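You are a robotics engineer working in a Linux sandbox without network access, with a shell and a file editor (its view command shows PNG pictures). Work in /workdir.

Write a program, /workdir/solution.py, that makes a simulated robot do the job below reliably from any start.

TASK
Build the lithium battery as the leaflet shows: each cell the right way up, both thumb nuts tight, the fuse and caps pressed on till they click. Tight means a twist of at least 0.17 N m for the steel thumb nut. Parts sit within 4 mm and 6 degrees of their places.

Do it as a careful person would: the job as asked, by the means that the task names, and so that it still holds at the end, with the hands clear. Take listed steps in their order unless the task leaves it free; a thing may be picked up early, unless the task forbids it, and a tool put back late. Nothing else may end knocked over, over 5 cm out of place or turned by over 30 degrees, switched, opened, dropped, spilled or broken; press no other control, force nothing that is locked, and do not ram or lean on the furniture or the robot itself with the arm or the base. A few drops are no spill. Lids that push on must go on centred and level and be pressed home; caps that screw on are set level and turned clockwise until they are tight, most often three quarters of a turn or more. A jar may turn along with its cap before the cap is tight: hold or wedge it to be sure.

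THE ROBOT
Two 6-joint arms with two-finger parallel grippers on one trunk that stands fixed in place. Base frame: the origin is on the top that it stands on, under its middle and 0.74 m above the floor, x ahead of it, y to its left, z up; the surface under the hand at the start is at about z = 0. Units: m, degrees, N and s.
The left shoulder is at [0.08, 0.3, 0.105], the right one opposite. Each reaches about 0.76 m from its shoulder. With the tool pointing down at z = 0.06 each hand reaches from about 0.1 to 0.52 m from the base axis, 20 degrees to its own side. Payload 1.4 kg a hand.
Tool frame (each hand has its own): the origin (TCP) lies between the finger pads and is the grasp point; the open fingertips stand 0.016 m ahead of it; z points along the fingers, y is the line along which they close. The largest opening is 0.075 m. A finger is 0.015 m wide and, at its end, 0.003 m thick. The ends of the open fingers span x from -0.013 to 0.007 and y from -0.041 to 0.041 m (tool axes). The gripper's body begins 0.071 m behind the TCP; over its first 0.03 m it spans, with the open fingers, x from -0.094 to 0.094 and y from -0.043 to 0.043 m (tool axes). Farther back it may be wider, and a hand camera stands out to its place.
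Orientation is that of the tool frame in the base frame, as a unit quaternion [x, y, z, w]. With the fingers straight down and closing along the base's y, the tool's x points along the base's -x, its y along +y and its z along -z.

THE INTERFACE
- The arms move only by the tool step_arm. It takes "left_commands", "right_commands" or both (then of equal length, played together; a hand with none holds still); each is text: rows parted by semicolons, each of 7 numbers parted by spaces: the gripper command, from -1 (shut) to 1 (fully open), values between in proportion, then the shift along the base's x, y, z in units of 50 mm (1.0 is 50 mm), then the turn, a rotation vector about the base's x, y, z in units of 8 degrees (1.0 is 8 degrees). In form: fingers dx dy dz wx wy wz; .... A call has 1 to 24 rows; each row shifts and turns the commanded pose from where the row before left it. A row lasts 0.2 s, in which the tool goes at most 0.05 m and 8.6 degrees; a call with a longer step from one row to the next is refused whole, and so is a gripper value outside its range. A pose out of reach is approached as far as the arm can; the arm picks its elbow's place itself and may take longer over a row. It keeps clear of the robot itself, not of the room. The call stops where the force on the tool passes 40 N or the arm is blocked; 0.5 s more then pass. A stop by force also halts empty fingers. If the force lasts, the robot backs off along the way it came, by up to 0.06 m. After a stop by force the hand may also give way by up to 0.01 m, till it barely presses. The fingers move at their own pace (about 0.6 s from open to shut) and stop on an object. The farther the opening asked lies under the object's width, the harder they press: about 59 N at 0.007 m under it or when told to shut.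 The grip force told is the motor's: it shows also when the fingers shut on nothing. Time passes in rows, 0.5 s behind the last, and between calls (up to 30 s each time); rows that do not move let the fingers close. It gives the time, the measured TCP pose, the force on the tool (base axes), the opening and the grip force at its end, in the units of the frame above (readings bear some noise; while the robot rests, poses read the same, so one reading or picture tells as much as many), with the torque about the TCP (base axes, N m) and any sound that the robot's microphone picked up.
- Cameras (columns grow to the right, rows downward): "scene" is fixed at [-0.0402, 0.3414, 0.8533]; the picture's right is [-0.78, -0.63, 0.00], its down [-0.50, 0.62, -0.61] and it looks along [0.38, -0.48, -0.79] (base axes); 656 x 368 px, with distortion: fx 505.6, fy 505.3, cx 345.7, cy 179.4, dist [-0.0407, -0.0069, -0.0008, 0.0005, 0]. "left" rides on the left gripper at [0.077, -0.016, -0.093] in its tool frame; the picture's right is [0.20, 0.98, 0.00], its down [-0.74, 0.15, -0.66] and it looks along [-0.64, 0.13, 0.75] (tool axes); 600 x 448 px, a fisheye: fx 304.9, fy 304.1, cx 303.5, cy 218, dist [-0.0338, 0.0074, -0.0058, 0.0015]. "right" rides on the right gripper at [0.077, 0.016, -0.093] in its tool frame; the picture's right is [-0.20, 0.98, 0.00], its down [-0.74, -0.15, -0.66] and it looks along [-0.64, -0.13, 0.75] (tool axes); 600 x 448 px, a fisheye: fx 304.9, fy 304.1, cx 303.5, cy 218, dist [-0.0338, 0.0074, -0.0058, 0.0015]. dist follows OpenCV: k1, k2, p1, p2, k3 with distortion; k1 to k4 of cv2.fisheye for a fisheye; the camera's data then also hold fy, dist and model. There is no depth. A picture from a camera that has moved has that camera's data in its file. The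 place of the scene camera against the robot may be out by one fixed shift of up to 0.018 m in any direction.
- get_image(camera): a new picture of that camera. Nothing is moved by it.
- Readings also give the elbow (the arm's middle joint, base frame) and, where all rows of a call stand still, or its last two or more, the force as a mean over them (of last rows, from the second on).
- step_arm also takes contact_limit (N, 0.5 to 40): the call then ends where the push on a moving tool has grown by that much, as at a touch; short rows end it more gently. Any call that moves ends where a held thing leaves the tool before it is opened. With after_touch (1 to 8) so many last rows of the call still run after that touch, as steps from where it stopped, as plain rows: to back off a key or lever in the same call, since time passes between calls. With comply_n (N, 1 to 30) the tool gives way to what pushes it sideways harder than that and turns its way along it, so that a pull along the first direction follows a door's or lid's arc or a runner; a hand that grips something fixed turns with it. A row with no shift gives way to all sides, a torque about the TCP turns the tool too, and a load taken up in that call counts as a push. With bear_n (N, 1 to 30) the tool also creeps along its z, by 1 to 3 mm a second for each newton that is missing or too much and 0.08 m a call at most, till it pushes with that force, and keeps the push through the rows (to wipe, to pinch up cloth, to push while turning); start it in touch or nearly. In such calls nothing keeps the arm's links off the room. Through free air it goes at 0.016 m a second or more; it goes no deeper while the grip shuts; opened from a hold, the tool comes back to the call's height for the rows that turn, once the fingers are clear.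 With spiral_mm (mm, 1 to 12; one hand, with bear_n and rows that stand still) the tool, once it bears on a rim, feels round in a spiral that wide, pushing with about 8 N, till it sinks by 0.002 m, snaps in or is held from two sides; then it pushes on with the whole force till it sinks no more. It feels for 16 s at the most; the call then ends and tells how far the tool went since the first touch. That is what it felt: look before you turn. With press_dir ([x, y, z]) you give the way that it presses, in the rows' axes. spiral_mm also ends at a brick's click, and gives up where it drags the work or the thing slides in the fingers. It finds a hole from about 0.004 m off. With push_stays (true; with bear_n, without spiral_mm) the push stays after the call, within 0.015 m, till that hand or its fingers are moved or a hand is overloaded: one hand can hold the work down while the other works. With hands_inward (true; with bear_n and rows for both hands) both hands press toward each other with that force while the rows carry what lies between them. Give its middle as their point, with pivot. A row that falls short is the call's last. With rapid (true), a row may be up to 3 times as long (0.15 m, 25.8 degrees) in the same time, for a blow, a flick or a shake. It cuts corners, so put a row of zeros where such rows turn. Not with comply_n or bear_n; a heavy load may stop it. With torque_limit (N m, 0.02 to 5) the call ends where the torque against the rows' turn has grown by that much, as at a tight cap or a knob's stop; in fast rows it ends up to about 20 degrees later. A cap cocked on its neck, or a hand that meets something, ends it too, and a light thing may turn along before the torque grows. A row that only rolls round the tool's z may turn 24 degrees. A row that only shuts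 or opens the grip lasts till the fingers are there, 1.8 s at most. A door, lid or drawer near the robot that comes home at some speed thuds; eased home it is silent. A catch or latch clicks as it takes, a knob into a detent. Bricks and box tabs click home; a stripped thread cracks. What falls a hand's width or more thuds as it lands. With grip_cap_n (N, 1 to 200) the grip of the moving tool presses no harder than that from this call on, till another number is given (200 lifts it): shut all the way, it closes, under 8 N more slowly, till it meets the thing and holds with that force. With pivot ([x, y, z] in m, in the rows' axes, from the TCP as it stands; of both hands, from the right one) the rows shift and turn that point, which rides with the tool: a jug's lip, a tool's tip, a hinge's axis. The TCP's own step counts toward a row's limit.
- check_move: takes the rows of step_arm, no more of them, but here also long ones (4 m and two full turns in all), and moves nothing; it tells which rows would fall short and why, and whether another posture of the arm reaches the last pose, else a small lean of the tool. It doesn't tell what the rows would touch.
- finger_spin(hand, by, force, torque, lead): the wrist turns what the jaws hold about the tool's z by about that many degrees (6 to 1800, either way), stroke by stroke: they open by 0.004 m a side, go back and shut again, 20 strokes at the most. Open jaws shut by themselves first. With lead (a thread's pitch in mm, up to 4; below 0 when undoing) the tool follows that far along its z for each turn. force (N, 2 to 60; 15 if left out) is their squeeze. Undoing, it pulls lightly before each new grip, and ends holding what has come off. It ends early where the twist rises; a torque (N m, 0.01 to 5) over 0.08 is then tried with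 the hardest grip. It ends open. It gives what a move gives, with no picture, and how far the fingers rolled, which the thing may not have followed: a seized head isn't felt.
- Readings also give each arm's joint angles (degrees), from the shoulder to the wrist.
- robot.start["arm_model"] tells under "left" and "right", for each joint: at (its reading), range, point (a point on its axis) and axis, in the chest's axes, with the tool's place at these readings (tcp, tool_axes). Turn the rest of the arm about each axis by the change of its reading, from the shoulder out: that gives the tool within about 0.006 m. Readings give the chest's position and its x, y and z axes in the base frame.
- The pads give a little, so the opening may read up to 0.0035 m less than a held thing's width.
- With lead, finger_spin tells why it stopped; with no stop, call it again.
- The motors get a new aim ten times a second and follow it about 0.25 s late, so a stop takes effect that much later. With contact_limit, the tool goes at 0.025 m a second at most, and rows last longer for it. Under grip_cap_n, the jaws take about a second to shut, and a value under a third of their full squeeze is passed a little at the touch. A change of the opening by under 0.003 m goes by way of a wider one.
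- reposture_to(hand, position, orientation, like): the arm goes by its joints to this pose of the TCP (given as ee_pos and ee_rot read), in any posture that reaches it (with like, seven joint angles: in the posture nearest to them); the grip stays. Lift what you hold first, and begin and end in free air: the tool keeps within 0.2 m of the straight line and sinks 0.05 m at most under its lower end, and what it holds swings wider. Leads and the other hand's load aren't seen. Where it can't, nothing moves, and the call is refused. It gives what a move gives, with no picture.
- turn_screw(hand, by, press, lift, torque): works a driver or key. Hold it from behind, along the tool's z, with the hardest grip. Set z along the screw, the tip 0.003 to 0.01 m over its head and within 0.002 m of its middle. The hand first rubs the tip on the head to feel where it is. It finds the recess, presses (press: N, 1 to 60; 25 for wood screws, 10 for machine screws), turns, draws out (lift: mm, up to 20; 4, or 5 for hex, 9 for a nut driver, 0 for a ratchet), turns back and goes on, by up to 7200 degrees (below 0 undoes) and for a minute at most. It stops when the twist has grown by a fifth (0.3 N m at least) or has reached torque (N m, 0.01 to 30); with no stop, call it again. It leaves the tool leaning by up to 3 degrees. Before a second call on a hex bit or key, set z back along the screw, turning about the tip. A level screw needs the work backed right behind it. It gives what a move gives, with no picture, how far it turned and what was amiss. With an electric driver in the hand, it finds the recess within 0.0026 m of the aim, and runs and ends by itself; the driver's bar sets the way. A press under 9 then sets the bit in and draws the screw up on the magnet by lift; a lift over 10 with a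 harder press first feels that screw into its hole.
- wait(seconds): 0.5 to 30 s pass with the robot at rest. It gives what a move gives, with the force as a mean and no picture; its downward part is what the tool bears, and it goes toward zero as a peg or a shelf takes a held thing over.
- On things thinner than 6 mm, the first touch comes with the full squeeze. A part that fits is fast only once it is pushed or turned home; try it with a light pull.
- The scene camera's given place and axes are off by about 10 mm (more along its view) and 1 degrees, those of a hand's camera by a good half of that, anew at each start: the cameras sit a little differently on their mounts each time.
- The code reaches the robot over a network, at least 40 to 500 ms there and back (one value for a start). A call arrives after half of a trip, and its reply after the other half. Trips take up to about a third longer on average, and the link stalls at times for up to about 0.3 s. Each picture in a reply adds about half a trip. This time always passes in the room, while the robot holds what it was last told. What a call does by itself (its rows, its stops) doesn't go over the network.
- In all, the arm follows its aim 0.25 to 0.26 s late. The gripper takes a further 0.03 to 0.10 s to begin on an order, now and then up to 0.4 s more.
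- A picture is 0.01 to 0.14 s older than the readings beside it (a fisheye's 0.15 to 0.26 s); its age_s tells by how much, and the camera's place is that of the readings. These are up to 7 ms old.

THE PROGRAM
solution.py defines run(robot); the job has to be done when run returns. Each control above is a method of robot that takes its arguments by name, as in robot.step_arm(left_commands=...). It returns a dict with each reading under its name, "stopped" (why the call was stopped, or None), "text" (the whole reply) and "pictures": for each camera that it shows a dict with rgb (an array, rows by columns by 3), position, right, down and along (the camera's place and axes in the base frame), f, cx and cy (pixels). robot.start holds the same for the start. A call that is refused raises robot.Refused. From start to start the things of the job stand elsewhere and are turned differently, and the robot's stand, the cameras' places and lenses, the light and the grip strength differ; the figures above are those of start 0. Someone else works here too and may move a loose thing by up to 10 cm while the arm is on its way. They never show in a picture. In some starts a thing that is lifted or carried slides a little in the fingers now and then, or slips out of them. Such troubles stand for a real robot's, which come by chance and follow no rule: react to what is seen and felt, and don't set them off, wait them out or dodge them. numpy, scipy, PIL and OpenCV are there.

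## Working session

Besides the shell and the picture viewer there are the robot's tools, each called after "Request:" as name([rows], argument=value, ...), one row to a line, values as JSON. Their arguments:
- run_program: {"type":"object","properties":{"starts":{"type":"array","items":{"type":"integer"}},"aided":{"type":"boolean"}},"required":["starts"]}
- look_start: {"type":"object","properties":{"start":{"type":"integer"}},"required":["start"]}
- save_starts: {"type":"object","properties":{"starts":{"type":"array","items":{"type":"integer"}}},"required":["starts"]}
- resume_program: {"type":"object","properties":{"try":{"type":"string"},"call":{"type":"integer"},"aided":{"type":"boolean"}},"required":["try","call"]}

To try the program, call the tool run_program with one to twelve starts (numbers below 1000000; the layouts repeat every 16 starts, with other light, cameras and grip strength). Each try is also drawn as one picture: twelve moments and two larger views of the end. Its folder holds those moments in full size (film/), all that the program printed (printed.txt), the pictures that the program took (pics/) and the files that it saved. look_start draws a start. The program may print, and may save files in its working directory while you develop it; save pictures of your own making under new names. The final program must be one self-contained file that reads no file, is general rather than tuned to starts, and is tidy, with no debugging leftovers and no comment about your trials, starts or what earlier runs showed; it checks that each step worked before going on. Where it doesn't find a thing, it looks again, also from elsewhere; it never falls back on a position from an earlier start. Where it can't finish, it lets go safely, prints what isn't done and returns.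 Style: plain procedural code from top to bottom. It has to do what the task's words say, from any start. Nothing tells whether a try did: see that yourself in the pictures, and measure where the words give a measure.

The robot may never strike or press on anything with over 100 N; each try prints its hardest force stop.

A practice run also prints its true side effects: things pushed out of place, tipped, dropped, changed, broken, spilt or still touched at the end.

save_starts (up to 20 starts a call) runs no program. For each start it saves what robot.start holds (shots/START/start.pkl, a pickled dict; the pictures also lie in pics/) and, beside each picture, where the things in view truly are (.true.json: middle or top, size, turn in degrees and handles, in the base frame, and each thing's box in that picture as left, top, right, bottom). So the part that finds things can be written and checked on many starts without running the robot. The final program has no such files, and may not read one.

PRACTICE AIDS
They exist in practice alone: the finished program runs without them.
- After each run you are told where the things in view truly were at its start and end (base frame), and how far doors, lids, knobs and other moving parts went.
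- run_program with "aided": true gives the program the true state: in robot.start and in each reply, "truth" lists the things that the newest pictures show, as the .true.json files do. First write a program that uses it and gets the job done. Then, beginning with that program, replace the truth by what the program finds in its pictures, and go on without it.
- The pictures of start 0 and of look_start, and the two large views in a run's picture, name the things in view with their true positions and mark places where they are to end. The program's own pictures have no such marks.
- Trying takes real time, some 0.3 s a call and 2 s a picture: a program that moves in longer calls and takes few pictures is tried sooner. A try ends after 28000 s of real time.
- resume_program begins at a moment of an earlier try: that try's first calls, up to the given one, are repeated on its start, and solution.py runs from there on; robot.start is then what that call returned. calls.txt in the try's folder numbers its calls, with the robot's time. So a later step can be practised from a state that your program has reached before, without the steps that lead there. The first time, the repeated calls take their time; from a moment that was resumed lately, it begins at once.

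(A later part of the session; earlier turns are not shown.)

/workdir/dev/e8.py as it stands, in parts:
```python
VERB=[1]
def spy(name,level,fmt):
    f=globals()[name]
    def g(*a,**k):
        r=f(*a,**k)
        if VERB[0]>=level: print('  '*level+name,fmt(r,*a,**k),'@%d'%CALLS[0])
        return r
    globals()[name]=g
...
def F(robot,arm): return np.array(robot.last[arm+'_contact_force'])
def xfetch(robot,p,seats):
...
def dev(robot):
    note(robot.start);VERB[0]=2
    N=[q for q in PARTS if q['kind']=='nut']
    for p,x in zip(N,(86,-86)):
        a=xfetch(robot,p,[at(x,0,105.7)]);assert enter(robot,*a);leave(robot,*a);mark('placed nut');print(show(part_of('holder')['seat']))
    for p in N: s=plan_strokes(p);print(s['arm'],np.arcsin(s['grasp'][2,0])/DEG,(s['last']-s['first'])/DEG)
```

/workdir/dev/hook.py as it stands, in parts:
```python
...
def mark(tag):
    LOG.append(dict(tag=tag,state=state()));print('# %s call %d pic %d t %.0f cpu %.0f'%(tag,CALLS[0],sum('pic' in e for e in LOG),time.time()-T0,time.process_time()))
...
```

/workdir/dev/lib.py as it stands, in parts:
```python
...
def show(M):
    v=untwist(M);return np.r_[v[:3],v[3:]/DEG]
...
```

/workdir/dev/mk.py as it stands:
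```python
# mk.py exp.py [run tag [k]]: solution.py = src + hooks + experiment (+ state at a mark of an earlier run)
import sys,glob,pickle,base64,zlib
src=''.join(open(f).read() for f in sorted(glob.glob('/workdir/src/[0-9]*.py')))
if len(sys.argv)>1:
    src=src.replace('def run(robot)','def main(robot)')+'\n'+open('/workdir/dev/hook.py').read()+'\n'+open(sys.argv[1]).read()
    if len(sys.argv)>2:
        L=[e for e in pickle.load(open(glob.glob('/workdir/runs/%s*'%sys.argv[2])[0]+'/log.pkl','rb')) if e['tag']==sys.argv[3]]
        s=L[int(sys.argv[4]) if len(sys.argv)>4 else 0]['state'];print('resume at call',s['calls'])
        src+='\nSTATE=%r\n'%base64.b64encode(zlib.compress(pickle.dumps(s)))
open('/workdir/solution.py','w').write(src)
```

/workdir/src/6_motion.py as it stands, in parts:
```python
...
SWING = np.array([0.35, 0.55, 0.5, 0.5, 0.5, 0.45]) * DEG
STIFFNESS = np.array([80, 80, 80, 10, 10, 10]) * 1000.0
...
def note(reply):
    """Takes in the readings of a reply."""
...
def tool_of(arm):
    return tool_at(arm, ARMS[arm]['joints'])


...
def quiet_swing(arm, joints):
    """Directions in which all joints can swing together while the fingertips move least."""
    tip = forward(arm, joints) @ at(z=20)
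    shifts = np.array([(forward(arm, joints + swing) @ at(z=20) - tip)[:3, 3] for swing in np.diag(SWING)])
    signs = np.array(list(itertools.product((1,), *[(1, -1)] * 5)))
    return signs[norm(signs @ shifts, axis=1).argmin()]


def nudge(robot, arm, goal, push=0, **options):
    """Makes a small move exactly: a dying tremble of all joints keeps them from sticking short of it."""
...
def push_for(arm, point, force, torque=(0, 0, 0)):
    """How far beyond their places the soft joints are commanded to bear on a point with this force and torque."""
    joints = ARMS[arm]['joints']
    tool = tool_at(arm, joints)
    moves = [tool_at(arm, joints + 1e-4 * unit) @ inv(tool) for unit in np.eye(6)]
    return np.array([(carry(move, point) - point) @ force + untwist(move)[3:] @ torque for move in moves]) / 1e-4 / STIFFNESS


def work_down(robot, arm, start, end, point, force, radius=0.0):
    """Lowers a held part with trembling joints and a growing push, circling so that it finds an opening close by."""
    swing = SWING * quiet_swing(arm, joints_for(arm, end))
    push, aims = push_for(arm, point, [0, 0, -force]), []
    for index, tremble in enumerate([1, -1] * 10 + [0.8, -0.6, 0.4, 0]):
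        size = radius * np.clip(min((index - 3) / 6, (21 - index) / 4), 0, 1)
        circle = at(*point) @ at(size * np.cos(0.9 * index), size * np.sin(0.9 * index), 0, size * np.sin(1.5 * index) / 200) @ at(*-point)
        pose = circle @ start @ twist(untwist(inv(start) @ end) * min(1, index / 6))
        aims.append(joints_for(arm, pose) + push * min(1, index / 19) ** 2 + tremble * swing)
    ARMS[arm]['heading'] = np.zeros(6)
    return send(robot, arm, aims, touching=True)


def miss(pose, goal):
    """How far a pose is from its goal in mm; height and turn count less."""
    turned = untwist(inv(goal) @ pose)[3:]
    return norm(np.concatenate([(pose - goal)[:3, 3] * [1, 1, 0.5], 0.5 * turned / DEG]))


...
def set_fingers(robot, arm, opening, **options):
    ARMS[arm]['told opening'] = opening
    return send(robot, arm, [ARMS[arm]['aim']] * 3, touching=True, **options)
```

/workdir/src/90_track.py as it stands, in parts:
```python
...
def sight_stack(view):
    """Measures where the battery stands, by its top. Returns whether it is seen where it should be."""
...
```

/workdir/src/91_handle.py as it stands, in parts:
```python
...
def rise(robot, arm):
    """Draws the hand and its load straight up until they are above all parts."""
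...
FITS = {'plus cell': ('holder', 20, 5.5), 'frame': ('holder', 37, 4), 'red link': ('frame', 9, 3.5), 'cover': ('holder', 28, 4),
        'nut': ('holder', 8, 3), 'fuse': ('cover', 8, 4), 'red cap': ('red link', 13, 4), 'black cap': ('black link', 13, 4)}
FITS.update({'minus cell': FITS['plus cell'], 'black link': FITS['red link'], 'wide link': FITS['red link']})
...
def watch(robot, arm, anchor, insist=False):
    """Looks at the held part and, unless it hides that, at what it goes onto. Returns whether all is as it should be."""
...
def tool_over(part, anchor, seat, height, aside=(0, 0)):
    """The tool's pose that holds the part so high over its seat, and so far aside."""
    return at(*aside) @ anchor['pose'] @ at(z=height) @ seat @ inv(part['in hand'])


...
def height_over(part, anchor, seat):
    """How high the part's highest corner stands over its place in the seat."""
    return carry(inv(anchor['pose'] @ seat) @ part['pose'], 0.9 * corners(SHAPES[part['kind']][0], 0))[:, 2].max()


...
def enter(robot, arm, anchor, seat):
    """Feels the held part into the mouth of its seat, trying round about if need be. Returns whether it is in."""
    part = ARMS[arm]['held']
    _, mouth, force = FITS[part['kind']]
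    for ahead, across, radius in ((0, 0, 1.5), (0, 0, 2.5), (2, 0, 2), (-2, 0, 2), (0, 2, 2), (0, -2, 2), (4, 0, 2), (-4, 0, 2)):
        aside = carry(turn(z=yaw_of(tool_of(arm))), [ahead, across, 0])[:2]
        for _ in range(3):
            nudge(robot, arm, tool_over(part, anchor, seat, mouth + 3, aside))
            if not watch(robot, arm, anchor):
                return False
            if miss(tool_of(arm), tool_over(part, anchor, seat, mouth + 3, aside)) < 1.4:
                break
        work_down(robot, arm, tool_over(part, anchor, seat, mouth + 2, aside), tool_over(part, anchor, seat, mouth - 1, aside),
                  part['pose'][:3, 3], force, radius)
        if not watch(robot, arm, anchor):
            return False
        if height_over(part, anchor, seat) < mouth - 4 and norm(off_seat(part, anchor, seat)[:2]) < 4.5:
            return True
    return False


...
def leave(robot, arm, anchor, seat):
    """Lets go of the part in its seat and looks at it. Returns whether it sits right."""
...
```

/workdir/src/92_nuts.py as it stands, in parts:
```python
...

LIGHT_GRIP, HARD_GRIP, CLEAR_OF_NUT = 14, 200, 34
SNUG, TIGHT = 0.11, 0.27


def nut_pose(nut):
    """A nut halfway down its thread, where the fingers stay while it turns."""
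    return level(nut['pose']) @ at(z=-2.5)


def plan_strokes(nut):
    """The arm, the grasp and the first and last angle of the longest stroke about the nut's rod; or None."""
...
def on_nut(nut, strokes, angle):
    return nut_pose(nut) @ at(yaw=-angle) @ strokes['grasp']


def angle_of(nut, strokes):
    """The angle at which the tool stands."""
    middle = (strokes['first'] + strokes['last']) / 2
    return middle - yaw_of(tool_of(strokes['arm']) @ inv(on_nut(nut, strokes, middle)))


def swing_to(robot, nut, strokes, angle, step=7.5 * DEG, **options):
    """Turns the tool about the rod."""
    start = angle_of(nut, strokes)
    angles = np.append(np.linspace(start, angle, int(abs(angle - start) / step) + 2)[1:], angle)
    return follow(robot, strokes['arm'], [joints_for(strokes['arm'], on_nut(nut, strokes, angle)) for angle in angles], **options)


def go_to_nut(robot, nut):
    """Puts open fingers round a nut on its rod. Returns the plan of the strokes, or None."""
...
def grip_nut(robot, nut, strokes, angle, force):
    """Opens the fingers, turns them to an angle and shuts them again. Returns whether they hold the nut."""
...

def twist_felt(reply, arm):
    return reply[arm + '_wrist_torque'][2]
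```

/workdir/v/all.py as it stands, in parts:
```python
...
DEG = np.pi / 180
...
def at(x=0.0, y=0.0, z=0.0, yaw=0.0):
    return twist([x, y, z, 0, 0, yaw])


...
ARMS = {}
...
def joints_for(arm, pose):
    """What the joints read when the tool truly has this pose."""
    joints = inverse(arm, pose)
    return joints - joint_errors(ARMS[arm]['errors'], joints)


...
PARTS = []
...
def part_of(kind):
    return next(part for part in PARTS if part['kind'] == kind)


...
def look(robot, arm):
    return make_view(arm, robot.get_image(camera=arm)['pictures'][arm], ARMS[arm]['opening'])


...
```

```bash
cd /workdir; python3 - <<'E'
p='src/6_motion.py';s=open(p).read()
s=s.replace('''    """Lowers a held part with trembling joints and a growing push, circling so that it finds an opening close by."""
    swing = SWING * quiet_swing(arm, joints_for(arm, end))
    push, aims = push_for(arm, point, [0, 0, -force]), []
''','''    """Lowers a held part with trembling joints and a growing push, circling so that it finds an opening close by.

    Where the arm is stiff it pushes harder, so that the part can follow the push for some millimetres.
    """
    swing = SWING * quiet_swing(arm, joints_for(arm, end))
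    push, aims = push_for(arm, point, [0, 0, -force]), []
    give = push @ (push * STIFFNESS) / force
    push *= np.clip(7 / give, 1, 2.2)
''')
open(p,'w').write(s)
p='src/91_handle.py';s=open(p).read()
s=s.replace("'nut': ('holder', 8, 3)","'nut': ('holder', 6, 3)").replace("< mouth - 4 and","< mouth - min(4, mouth / 2) and")
open(p,'w').write(s)
E
sed -i 's/105.7/107/; s/assert enter(robot,\*a);leave/assert enter(robot,*a);push_home(robot,*a);leave/' dev/e8.py; sed -i 's/at(z=-2.5)/at(z=-3.8)/' src/92_nuts.py
python3 dev/mk.py dev/e8.py 026 "placed cover"
```

```text
resume at call 453
```

Request:
resume_program(try="026_start0", call=453)

```text
start 0: the program ran to its end; ended at 1051 s after 59 calls; force stops 0; side effects: none; picture: runs/033_start0/film.png
truly, at the start (base frame, m): 
truly, at the end (base frame, m): black cell holder middle [0.358, -0.092, 0.057], turned -89.0 degrees; lithium cell middle [0.337, -0.11, 0.041], turned -133.0 degrees; lithium cell middle [0.379, -0.037, 0.041], turned -175.0 degrees; lithium cell middle [0.338, -0.147, 0.041], turned -167.0 degrees; lithium cell middle [0.335, -0.038, 0.041], turned 61.0 degrees; lithium cell middle [0.335, -0.074, 0.041], turned -145.0 degrees; lithium cell middle [0.38, -0.073, 0.041], turned 32.0 degrees; orange cell frame middle [0.357, -0.091, 0.081], turned -89.0 degrees; red terminal link middle [0.355, -0.037, 0.095], turned -89.0 degrees; black terminal link middle [0.358, -0.145, 0.095], turned -88.0 degrees; grey battery cover middle [0.358, -0.091, 0.101], turned -89.0 degrees; steel thumb nut middle [0.36, -0.178, 0.114], turned -83.0 degrees; steel thumb nut middle [0.356, -0.006, 0.114], turned 125.0 degrees; yellow block fuse middle [0.256, -0.128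, 0.013], turned -96.0 degrees; red terminal cap middle [0.215, -0.11, 0.009], turned -108.0 degrees; black terminal cap middle [0.267, -0.207, 0.009], turned -101.0 degrees
  pick True nut right c0.87 tilt-8 w22.4 (array([ 0.8, -0.3,  0.2,  0. , -0.1,  0. ]), array([ 2.4, -0.3, 21.5])) @464
  gauge True [ 4.1  0.1 19.1] @470
  approach True @472
# hover nut call 472 pic 7 t 34 cpu 2
    height_over 1.8 [-0.6  0.   1.7 -0.   0.6  0.1] @476
  enter True @476
    height_over -1.4 [-0.2 -0.4 -1.4 -0.   0.3  0. ] @478
  push_home True @478
  leave True @482
# placed nut call 482 pic 11 t 61 cpu 3
[ 0.4 -0.1  0.  -0.   0.   0.2]
  pick True nut right c0.99 tilt-16 w22.8 (array([ 0.3, -0.1,  0.8,  0. , -0. , -0. ]), array([ 3.7, -0.1, 22.5])) @492
  gauge True [ 4.7  0.1 21. ] @498
  approach True @500
# hover nut call 500 pic 18 t 93 cpu 4
    height_over -1.1 [-0.6 -0.2 -1.3 -0.2  0.7 -0.1] @506
  enter True @506
    height_over -1.3 [-0.5 -0.2 -1.3 -0.1  0.2 -0. ] @508
  push_home True @508
  leave True @512
# placed nut call 512 pic 23 t 125 cpu 5
[ 0.6 -0.   0.  -0.   0.  -0.2]
right -7.016709298534876e-15 232.50000000000003
left -16.000000000000007 135.0
```

```bash
cd /workdir; sed -i 's/at(z=-3.8)/at(z=-2.5)/' src/92_nuts.py; sed -i "s/'nut': ('holder', 6, 3)/'nut': ('holder', 7.3, 3)/" src/91_handle.py
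cat dev/x0.py > dev/e8.py; cat >> dev/e8.py <<'E'
def rep(robot,nut,s,ang):
    arm=s['arm'];return 'lag %.1f T %.2f w%.1f g%.0f'%((ang-angle_of(nut,s))/DEG,robot.last[arm+'_wrist_torque'][2],ARMS[arm]['opening'],robot.last[arm+'_grip_force'])
def dev(robot):
    note(robot.start);VERB[0]=2
    A,B=N=[q for q in PARTS if q['kind']=='nut']
    for p in N: p['seat']=at(z=-1.3)@p['seat']
    s=go_to_nut(robot,A);left=4*2*np.pi
    while left>0.05:
        st=min(left,s['last']-s['first']);print(grip_nut(robot,A,s,s['first'],14),end=' ');swing_to(robot,A,s,s['first']+st,touching=True);print(rep(robot,A,s,s['first']+st));left-=st
    set_fingers(robot,s['arm'],34);ARMS[s['arm']]['held']=None;rise(robot,s['arm']);mark('A')
    s=go_to_nut(robot,B);arm=s['arm'];n=0
    for k in range(22):
        grip_nut(robot,B,s,s['first'],14);swing_to(robot,B,s,s['last'],touching=True);t=rep(robot,B,s,s['last'])
        if k>10:
            nudge(robot,arm,on_nut(B,s,s['last']),touching=True);t+=' | '+rep(robot,B,s,s['last']);sight_stack(look(robot,arm));t+=' %s'%show(part_of('cover')['pose'])
        print(k,t,'@%d'%CALLS[0]);n+=abs(robot.last[arm+'_wrist_torque'][2])>0.17
        if k>10: mark('B')
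        if n>1: break
E
python3 dev/mk.py dev/e8.py 033 "placed nut" 1
```

```text
resume at call 512
```

Request:
resume_program(try="033_start0", call=512)

```text
start 0: the program ran to its end; ended at 1531 s after 159 calls; force stops 0; side effects: bat nut1 is still touched; picture: runs/034_start0/film.png
truly, at the start (base frame, m): 
truly, at the end (base frame, m): black cell holder middle [0.358, -0.092, 0.057], turned -89.0 degrees; lithium cell middle [0.336, -0.11, 0.041], turned -134.0 degrees; lithium cell middle [0.379, -0.037, 0.041], turned -175.0 degrees; lithium cell middle [0.337, -0.146, 0.041], turned -167.0 degrees; lithium cell middle [0.335, -0.038, 0.041], turned 61.0 degrees; lithium cell middle [0.335, -0.074, 0.041], turned -145.0 degrees; orange cell frame middle [0.357, -0.091, 0.081], turned -89.0 degrees; red terminal link middle [0.355, -0.036, 0.095], turned -89.0 degrees; black terminal link middle [0.358, -0.145, 0.095], turned -88.0 degrees; grey battery cover middle [0.357, -0.09, 0.101], turned -89.0 degrees; steel thumb nut middle [0.359, -0.178, 0.11], turned -76.0 degrees; steel thumb nut middle [0.356, -0.006, 0.108], turned -110.0 degrees; yellow block fuse middle [0.256, -0.128, 0.013], turned -96.0 degrees; red terminal cap middle [0.215, -0.11, 0.009], turned -108.0 degrees; black terminal cap middle [0.267, -0.207, 0.009], turned -101.0 degrees; battery leaflet middle [0.635, -0.15, 0.133], turned -92.0 degrees
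True lag 0.4 T 0.04 w23.1 g16
True lag 0.9 T 0.06 w22.6 g12
True lag 0.4 T 0.03 w23.2 g10
True lag 0.4 T 0.06 w22.6 g14
True lag 0.6 T 0.00 w22.8 g14
True lag 0.4 T 0.03 w22.7 g15
True lag 0.5 T 0.02 w22.8 g15
# A call 557 pic 2 t 246 cpu 1
0 lag 0.0 T 0.03 w23.3 g14 @565
1 lag -0.1 T 0.02 w23.2 g14 @569
2 lag 0.5 T 0.00 w22.3 g12 @573
3 lag 0.3 T 0.05 w22.4 g12 @577
4 lag 0.1 T 0.05 w23.5 g10 @581
5 lag -0.3 T 0.01 w23.3 g15 @585
6 lag 0.2 T 0.04 w22.3 g16 @589
7 lag 0.3 T 0.06 w22.9 g15 @593
8 lag -0.0 T 0.03 w23.4 g9 @597
9 lag 0.3 T -0.01 w22.4 g12 @601
10 lag -0.5 T 0.02 w22.4 g14 @605
11 lag 0.1 T 0.03 w22.9 g15 | lag -0.2 T 0.03 w22.9 g15 [367.3 -88.8  84.4  -0.1   0.3 -88.2] @611
# B call 611 pic 5 t 441 cpu 2
12 lag 0.1 T -0.04 w23.1 g16 | lag -0.0 T -0.01 w23.1 g16 [367.6 -88.4  84.3  -0.2   0.4 -88.2] @617
# B call 617 pic 6 t 467 cpu 2
13 lag -0.2 T 0.04 w22.4 g13 | lag -0.4 T -0.04 w22.4 g14 [367.4 -88.3  84.3  -0.2   0.5 -88.2] @623
# B call 623 pic 7 t 496 cpu 2
14 lag -0.1 T 0.03 w22.5 g15 | lag -0.1 T 0.02 w22.5 g15 [367.1 -88.3  84.2  -0.2   0.5 -88.2] @629
# B call 629 pic 8 t 530 cpu 3
15 lag 0.4 T 0.04 w23.3 g10 | lag 0.3 T 0.03 w23.3 g10 [367.3 -88.3  84.2  -0.3   0.5 -88.3] @635
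# B call 635 pic 9 t 558 cpu 3
16 lag 0.4 T 0.03 w22.6 g12 | lag 0.2 T 0.02 w22.6 g12 [366.8 -89.   85.1  -0.8  -0.1 -88.2] @641
# B call 641 pic 10 t 585 cpu 3
17 lag 0.9 T 0.09 w23.4 g14 | lag 0.5 T 0.04 w23.4 g14 [366.1 -89.1  85.   -0.9  -0.2 -88.2] @647
# B call 647 pic 11 t 610 cpu 3
18 lag 0.5 T 0.04 w22.6 g14 | lag 0.2 T -0.01 w22.6 g13 [365.1 -89.9  85.2  -0.9  -0.3 -88.2] @653
# B call 653 pic 12 t 632 cpu 3
19 lag 0.4 T 0.08 w23.1 g12 | lag 0.1 T -0.03 w23.1 g12 [365.4 -89.5  85.1  -1.   -0.3 -88. ] @659
# B call 659 pic 13 t 655 cpu 3
20 lag 1.0 T 0.09 w23.4 g12 | lag 0.8 T 0.05 w22.8 g12 [365.4 -89.2  85.2  -1.   -0.3 -88.1] @665
# B call 665 pic 14 t 681 cpu 3
21 lag 0.6 T 0.13 w23.4 g14 | lag 0.6 T 0.04 w23.4 g14 [365.5 -89.2  85.   -1.   -0.2 -88.1] @671
# B call 671 pic 15 t 706 cpu 4
```

```bash
cd /workdir; python3 - <<'E'
s=open('dev/e8.py').read();s=s[:s.index('def dev')]+'''def dev(robot):
    note(robot.start);VERB[0]=2
    A,B=N=[q for q in PARTS if q['kind']=='nut']
    s=plan_strokes(B);arm=s['arm'];grip_nut(robot,B,s,s['first'],200);print(rep(robot,B,s,s['first']))
    for a in (2,4,6,9,12,16,20,25,30,40,50,60,80,100):
        g=s['first']+a*DEG;swing_to(robot,B,s,g,2*DEG,touching=True);t=rep(robot,B,s,g)
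        nudge(robot,arm,on_nut(B,s,g),touching=True);print(a,t,'|',rep(robot,B,s,g),F(robot,arm))
        if abs(robot.last[arm+'_wrist_torque'][2])>0.6: break
    mark('x')
'''
open('dev/e8.py','w').write(s)
E
python3 dev/mk.py dev/e8.py 034 "B" -1
```

```text
resume at call 671
```

Request:
resume_program(try="034_start0", call=671)

```text
start 0: the program ran to its end; ended at 1599 s after 31 calls; force stops 0; side effects: bat nut1 is still touched; picture: runs/035_start0/film.png
truly, at the start (base frame, m): 
truly, at the end (base frame, m): black cell holder middle [0.358, -0.091, 0.057], turned -90.0 degrees; lithium cell middle [0.336, -0.109, 0.041], turned -134.0 degrees; lithium cell middle [0.38, -0.038, 0.041], turned -176.0 degrees; lithium cell middle [0.337, -0.146, 0.041], turned -168.0 degrees; lithium cell middle [0.335, -0.038, 0.041], turned 62.0 degrees; lithium cell middle [0.335, -0.073, 0.041], turned -146.0 degrees; orange cell frame middle [0.357, -0.091, 0.081], turned -90.0 degrees; red terminal link middle [0.355, -0.036, 0.095], turned -90.0 degrees; black terminal link middle [0.357, -0.145, 0.095], turned -89.0 degrees; grey battery cover middle [0.357, -0.09, 0.101], turned -89.0 degrees; steel thumb nut middle [0.358, -0.177, 0.11], turned -76.0 degrees; steel thumb nut middle [0.357, -0.005, 0.107], turned 175.0 degrees; yellow block fuse middle [0.256, -0.128, 0.013], turned -96.0 degrees; red terminal cap middle [0.215, -0.11, 0.009], turned -108.0 degrees; black terminal cap middle [0.267, -0.207, 0.009], turned -101.0 degrees; battery leaflet middle [0.635, -0.15, 0.133], turned -92.0 degrees
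lag 0.1 T -0.04 w22.0 g59
2 lag 1.4 T 0.11 w22.0 g59 | lag 1.1 T 0.02 w22.0 g59 [ 0.6 -0.4  1.1]
4 lag 1.4 T 0.11 w22.0 g59 | lag 1.0 T 0.06 w22.0 g58 [ 0.4  0.7 -1.8]
6 lag 1.7 T 0.23 w22.0 g59 | lag 1.4 T 0.11 w22.0 g60 [ 1.  -2.   1.2]
9 lag 2.1 T 0.21 w22.2 g59 | lag 1.4 T 0.13 w22.2 g59 [-1.   0.9  0.3]
12 lag 2.0 T 0.20 w22.2 g59 | lag 1.6 T 0.14 w22.1 g59 [ 1.9 -2.3  0.8]
16 lag 2.0 T 0.20 w22.1 g59 | lag 1.4 T 0.14 w22.1 g58 [ 0.1 -0.3 -1.7]
20 lag 2.0 T 0.25 w22.1 g59 | lag 1.4 T 0.08 w21.8 g59 [-0.7  1.4 -1.4]
25 lag 2.5 T 0.23 w21.8 g59 | lag 1.8 T 0.13 w22.1 g59 [ 1.5 -1.7  0.7]
30 lag 2.2 T 0.27 w22.0 g59 | lag 1.7 T 0.16 w22.0 g59 [-1.   1.3 -2.5]
40 lag 2.7 T 0.34 w22.0 g59 | lag 2.0 T 0.20 w22.0 g59 [-0.4  0.4 -1.9]
50 lag 3.2 T 0.36 w22.0 g59 | lag 2.4 T 0.21 w22.0 g59 [ 0.9 -0.8  2. ]
60 lag 3.5 T 0.42 w22.0 g59 | lag 2.6 T 0.31 w22.0 g59 [-0.9  0.7 -2.5]
80 lag 3.9 T 0.54 w22.0 g59 | lag 3.1 T 0.39 w22.0 g59 [ 0.5 -0.7  2.4]
100 lag 5.1 T 0.77 w22.5 g60 | lag 4.7 T 0.63 w22.5 g59 [ 1.6 -1.6  4. ]
# x call 702 pic 0 t 665 cpu 1
```

```bash
cd /workdir
python3 - <<'E'
p='src/92_nuts.py';s=open(p).read()
s=s.replace("""LIGHT_GRIP, HARD_GRIP, CLEAR_OF_NUT = 14, 200, 34
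SNUG, TIGHT = 0.11, 0.27
""","""# The light grip (N) slips on the nut before it can do harm. The twists (N m) are as read, with the wrist's friction.
LIGHT_GRIP, HARD_GRIP = 24, 200
SNUG, TIGHT = 0.17, 0.35
CLEAR_OF_NUT, TURN = 34, 2 * np.pi
""")
a=s.index("def twist_felt")
s=s[:a]+'''def run_nut(robot, nut, strokes, amount):
    """Runs a nut down by so much, or back if that is below zero. Returns whether it became snug on the way; None if it is missed."""
    start, end = (strokes['first'], strokes['last'])[::int(np.sign(amount))]
    while abs(amount) > DEG:
        if not grip_nut(robot, nut, strokes, start, LIGHT_GRIP if amount > 0 else HARD_GRIP):
            return None
        stroke = min(amount, end - start, key=abs)
        reply = swing_to(robot, nut, strokes, start + stroke, touching=True)
        if amount > 0 and reply[strokes['arm'] + '_wrist_torque'][2] > SNUG:
            return True
        amount -= stroke
    return False


def tighten(robot, nut, strokes):
    """Turns a snug nut on in small steps until the twist is there twice running. Returns whether it is."""
    for _ in range(int(3 * TURN / (strokes['last'] - strokes['first']))):
        if not grip_nut(robot, nut, strokes, strokes['first'], HARD_GRIP):
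            return False
        felt = 0
        for angle in np.arange(strokes['first'] + 5 * DEG, strokes['last'], 9 * DEG):
            before, felt = felt, swing_to(robot, nut, strokes, angle, 3 * DEG, touching=True)[strokes['arm'] + '_wrist_torque'][2]
            if min(before, felt) > TIGHT:
                return True
    return False


def leave_nut(robot, strokes):
    nudge(robot, strokes['arm'], tool_of(strokes['arm']), touching=True)
    set_fingers(robot, strokes['arm'], CLEAR_OF_NUT, grip_cap_n=HARD_GRIP)
    rise(robot, strokes['arm'])


def fasten(robot, first, second):
    """Tightens both nuts. Returns whether both are tight.

    The rods stand outside the cells, so one nut alone would tip the cover like a see-saw. The first nut therefore
    stops short of the cover, and the second is eased again before the first comes down.
    """
    for nut, amounts, finish in ((first, [4.2], False), (second, [9, -0.55], False), (first, [5], True), (second, [], True)):
        strokes = go_to_nut(robot, nut)
        if strokes is None:
            return False
        done = all(run_nut(robot, nut, strokes, amount * TURN) is not None for amount in amounts)
        done = done and (not finish or tighten(robot, nut, strokes))
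        leave_nut(robot, strokes)
        if not done:
            return False
    return True
'''
open(p,'w').write(s)
E
cat dev/x0.py > dev/e8.py; cat >> dev/e8.py <<'E'
spy('gauge',1,lambda r,robot,arm,g:'%s %s'%(r,show(ARMS[arm]['held']['in hand'])[:3]))
def dev(robot):
    note(robot.start);VERB[0]=2
    for k,seat in(('fuse',at(0,-20,14.7)),('red cap',at(0,-12,24.8)),('black cap',at(0,-12,24.8))):
        p=part_of(k);arm,A,seat=a=xfetch(robot,p,[seat]);mouth=FITS[k][1]
        for _ in range(3):
            nudge(robot,arm,tool_over(p,A,seat,mouth+3));watch(robot,arm,A);height_over(p,A,seat)
            if miss(tool_of(arm),tool_over(p,A,seat,mouth+3))<1.4: break
        work_down(robot,arm,tool_over(p,A,seat,mouth+2),tool_over(p,A,seat,mouth-1),p['pose'][:3,3],3,1.5);watch(robot,arm,A);h=height_over(p,A,seat)
        for f in (3,6,10,14,19,25,32):
            g=tool_over(p,A,seat,max(h-2,0));r=work_down(robot,arm,g,g,p['pose'][:3,3],f);print(f,F(robot,arm),watch(robot,arm,A));h=height_over(p,A,seat)
            if 'click' in r['text']: print([k for k in r if not k.startswith(('left','right'))]);break
        leave(robot,*a);mark('placed '+k)
E
python3 dev/mk.py dev/e8.py 033 "placed nut" 1
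```

```text
resume at call 512
```

Request:
resume_program(try="033_start0", call=512)

```text
start 0: the program ran to its end; ended at 1373 s after 138 calls; force stops 0; side effects: none; picture: runs/036_start0/film.png
truly, at the start (base frame, m): 
truly, at the end (base frame, m): black cell holder middle [0.358, -0.092, 0.057], turned -89.0 degrees; lithium cell middle [0.337, -0.11, 0.041], turned -134.0 degrees; lithium cell middle [0.38, -0.037, 0.041], turned -175.0 degrees; lithium cell middle [0.338, -0.147, 0.041], turned -167.0 degrees; lithium cell middle [0.335, -0.038, 0.041], turned 61.0 degrees; lithium cell middle [0.335, -0.074, 0.041], turned -145.0 degrees; lithium cell middle [0.38, -0.073, 0.041], turned 32.0 degrees; orange cell frame middle [0.357, -0.092, 0.081], turned -89.0 degrees; red terminal link middle [0.357, -0.038, 0.095], turned -89.0 degrees; grey battery cover middle [0.358, -0.093, 0.101], turned -89.0 degrees; steel thumb nut middle [0.36, -0.178, 0.114], turned -83.0 degrees; steel thumb nut middle [0.356, -0.006, 0.114], turned 125.0 degrees; yellow block fuse middle [0.338, -0.093, 0.113], turned -88.0 degrees; red terminal cap middle [0.345, -0.039, 0.111], turned 89.0 degrees; black terminal cap middle [0.354, -0.155, 0.113], turned 112.0 degrees; blue lead middle [0.294, 0.425, 0.007]
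1 -0.3 -0. ] @541
10 [ 0.4 -0.1  9.6] True
    height_over 4.3 [ 0.3  1.   4.2 -0.  -0.4 -0.2] @543
  TEXT@544 heard: snap
14 [ 0.8 -0.2 10.9] True
    height_over 0.1 [ 0.3  1.   0.1  0.3  0.2 -0.1] @545
19 [-0.5 -0.9 17.3] True
    height_over 0.0 [ 0.3  1.1 -0.1 -0.1 -0.2 -0.3] @548
25 [ 0.6  0.8 23.2] True
    height_over -0.1 [ 0.4  1.  -0.1 -0.1 -0.1 -0.3] @551
32 [-0.3  1.  31. ] True
    height_over -0.1 [ 0.3  1.  -0.2 -0.1 -0.3  0. ] @554
  leave False @558
# placed fuse call 558 pic 18 t 161 cpu 4
  pick True red cap right c0.98 tilt10 w19.9 [ 0.6 -0.1  1.2  0.   0.4 -0. ] @568
  gauge True [ 0.3  0.2 19.9] @575
  approach True @577
# hover red cap call 577 pic 25 t 200 cpu 6
    height_over 19.4 [-2.1  2.2 19.3  0.5 -0.1 -0.1] @579
    height_over 13.9 [ 0.7  0.1 13.9 -0.2 -0.3  0.1] @581
    height_over 12.4 [ 0.2  1.7 12.4  0.3  0.3 -0. ] @583
3 [-1.1 -0.5  3.2] True
    height_over 12.4 [-0.2  1.8 12.3  0.4  0.6 -0.2] @585
6 [-1.   1.   1.7] True
    height_over 2.8 [ 2.4 -0.3  2.6 -0.8 -0.6  0.1] @587
  TEXT@588 heard: snap
10 [-0.5 -0.4 11.2] True
    height_over 0.5 [0.6 0.5 0.4 0.  0.2 0.2] @589
14 [-1.5  0.  12.9] True
    height_over 0.5 [0.7 0.8 0.5 0.2 0.2 0.3] @591
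19 [-1.9 -0.2 18.2] True
    height_over 0.5 [0.7 1.  0.4 0.4 0.2 0.2] @594
25 [-0.8 -1.  22.9] True
    height_over 0.6 [ 1.5  1.   0.5 -0.1 -0.4  0.2] @597
32 [-1.  -1.3 31.4] True
    height_over 0.5 [ 1.5  1.1  0.5  0.2 -0.2  0.2] @600
  leave True @604
# placed red cap call 604 pic 36 t 324 cpu 7
relay 2.289275041680315 2.2349225284601575
  pick True black cap right c2.29 tilt10 w19.5 [-0.7 -0.1 -0.7  0.  -0.4  0. ] @615
  gauge True [-3.6 -0.2 21.1] @623
  approach True @625
# hover black cap call 625 pic 43 t 375 cpu 14
    height_over 15.2 [-0.1 -1.3 15.2  0.3  0.   0.3] @627
    height_over 13.0 [-0.3 -1.7 12.9 -0.5 -0.1 -0.2] @629
3 [ 0.  -0.3  3. ] True
    height_over 13.1 [-0.6 -1.8 13.  -0.6  0.1 -0. ] @631
6 [0.9 1.1 8.5] True
    height_over 13.0 [-0.8 -1.7 12.9 -0.5 -0.1 -0.2] @633
10 [ 0.8 -0.2  9.8] True
    height_over 12.9 [-0.8 -1.4 12.8 -0.6 -0.  -0.3] @635
14 [ 0.   0.  14.4] True
    height_over 12.7 [-1.  -1.3 12.6 -0.7  0.  -0.3] @637
19 [ 0.1 -1.5 19.3] True
    height_over 12.6 [-1.2 -1.2 12.5 -0.5 -0.2 -0.3] @640
25 [ 0.2 -0.2 22.3] True
    height_over 12.5 [-1.3 -1.3 12.5 -0.3 -0.2 -0.1] @643
32 [ 0.4 -1.4 31. ] True
    height_over 12.3 [-1.4 -1.4 12.2 -0.7 -0.1 -0.4] @646
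  leave False @650
# placed black cap call 650 pic 53 t 507 cpu 16
```

```bash
cd /workdir; export OMP_NUM_THREADS=1; head -20 runs/036_start0/printed.txt; CROP=170,440,100,330 python3 dev/vw.py 036 "[4,6,8,17,22,24,27,35,40,42,44,52]" 4 0.55
```

```text
  pick True fuse right c1.34 tilt-24 w21.0 [ 0.6  0.1  0.1 -0.   0.2  0.1] @523
  gauge True [10.9  0.3 29. ] @529
  approach True @531
# hover fuse call 531 pic 7 t 39 cpu 2
    height_over 13.5 [ 2.1 -2.5 13.4 -0.2 -0.1 -0.1] @533
    height_over 8.7 [-0.  -0.2  8.6  0.3  0.3  0.2] @535
    height_over 6.9 [ 0.3  1.   6.9 -0.2 -0.3 -0.3] @537
3 [0.3 0.4 2.6] True
    height_over 6.7 [ 0.3  1.   6.6 -0.1 -0.4  0. ] @539
6 [0.3 0.3 5.6] True
    height_over 5.7 [ 0.3  1.   5.6 -0.1 -0.3 -0. ] @541
10 [ 0.4 -0.1  9.6] True
    height_over 4.3 [ 0.3  1.   4.2 -0.  -0.4 -0.2] @543
  TEXT@544 heard: snap
14 [ 0.8 -0.2 10.9] True
    height_over 0.1 [ 0.3  1.   0.1  0.3  0.2 -0.1] @545
19 [-0.5 -0.9 17.3] True
    height_over 0.0 [ 0.3  1.1 -0.1 -0.1 -0.2 -0.3] @548
25 [ 0.6  0.8 23.2] True
    height_over -0.1 [ 0.4  1.  -0.1 -0.1 -0.1 -0.3] @551
```

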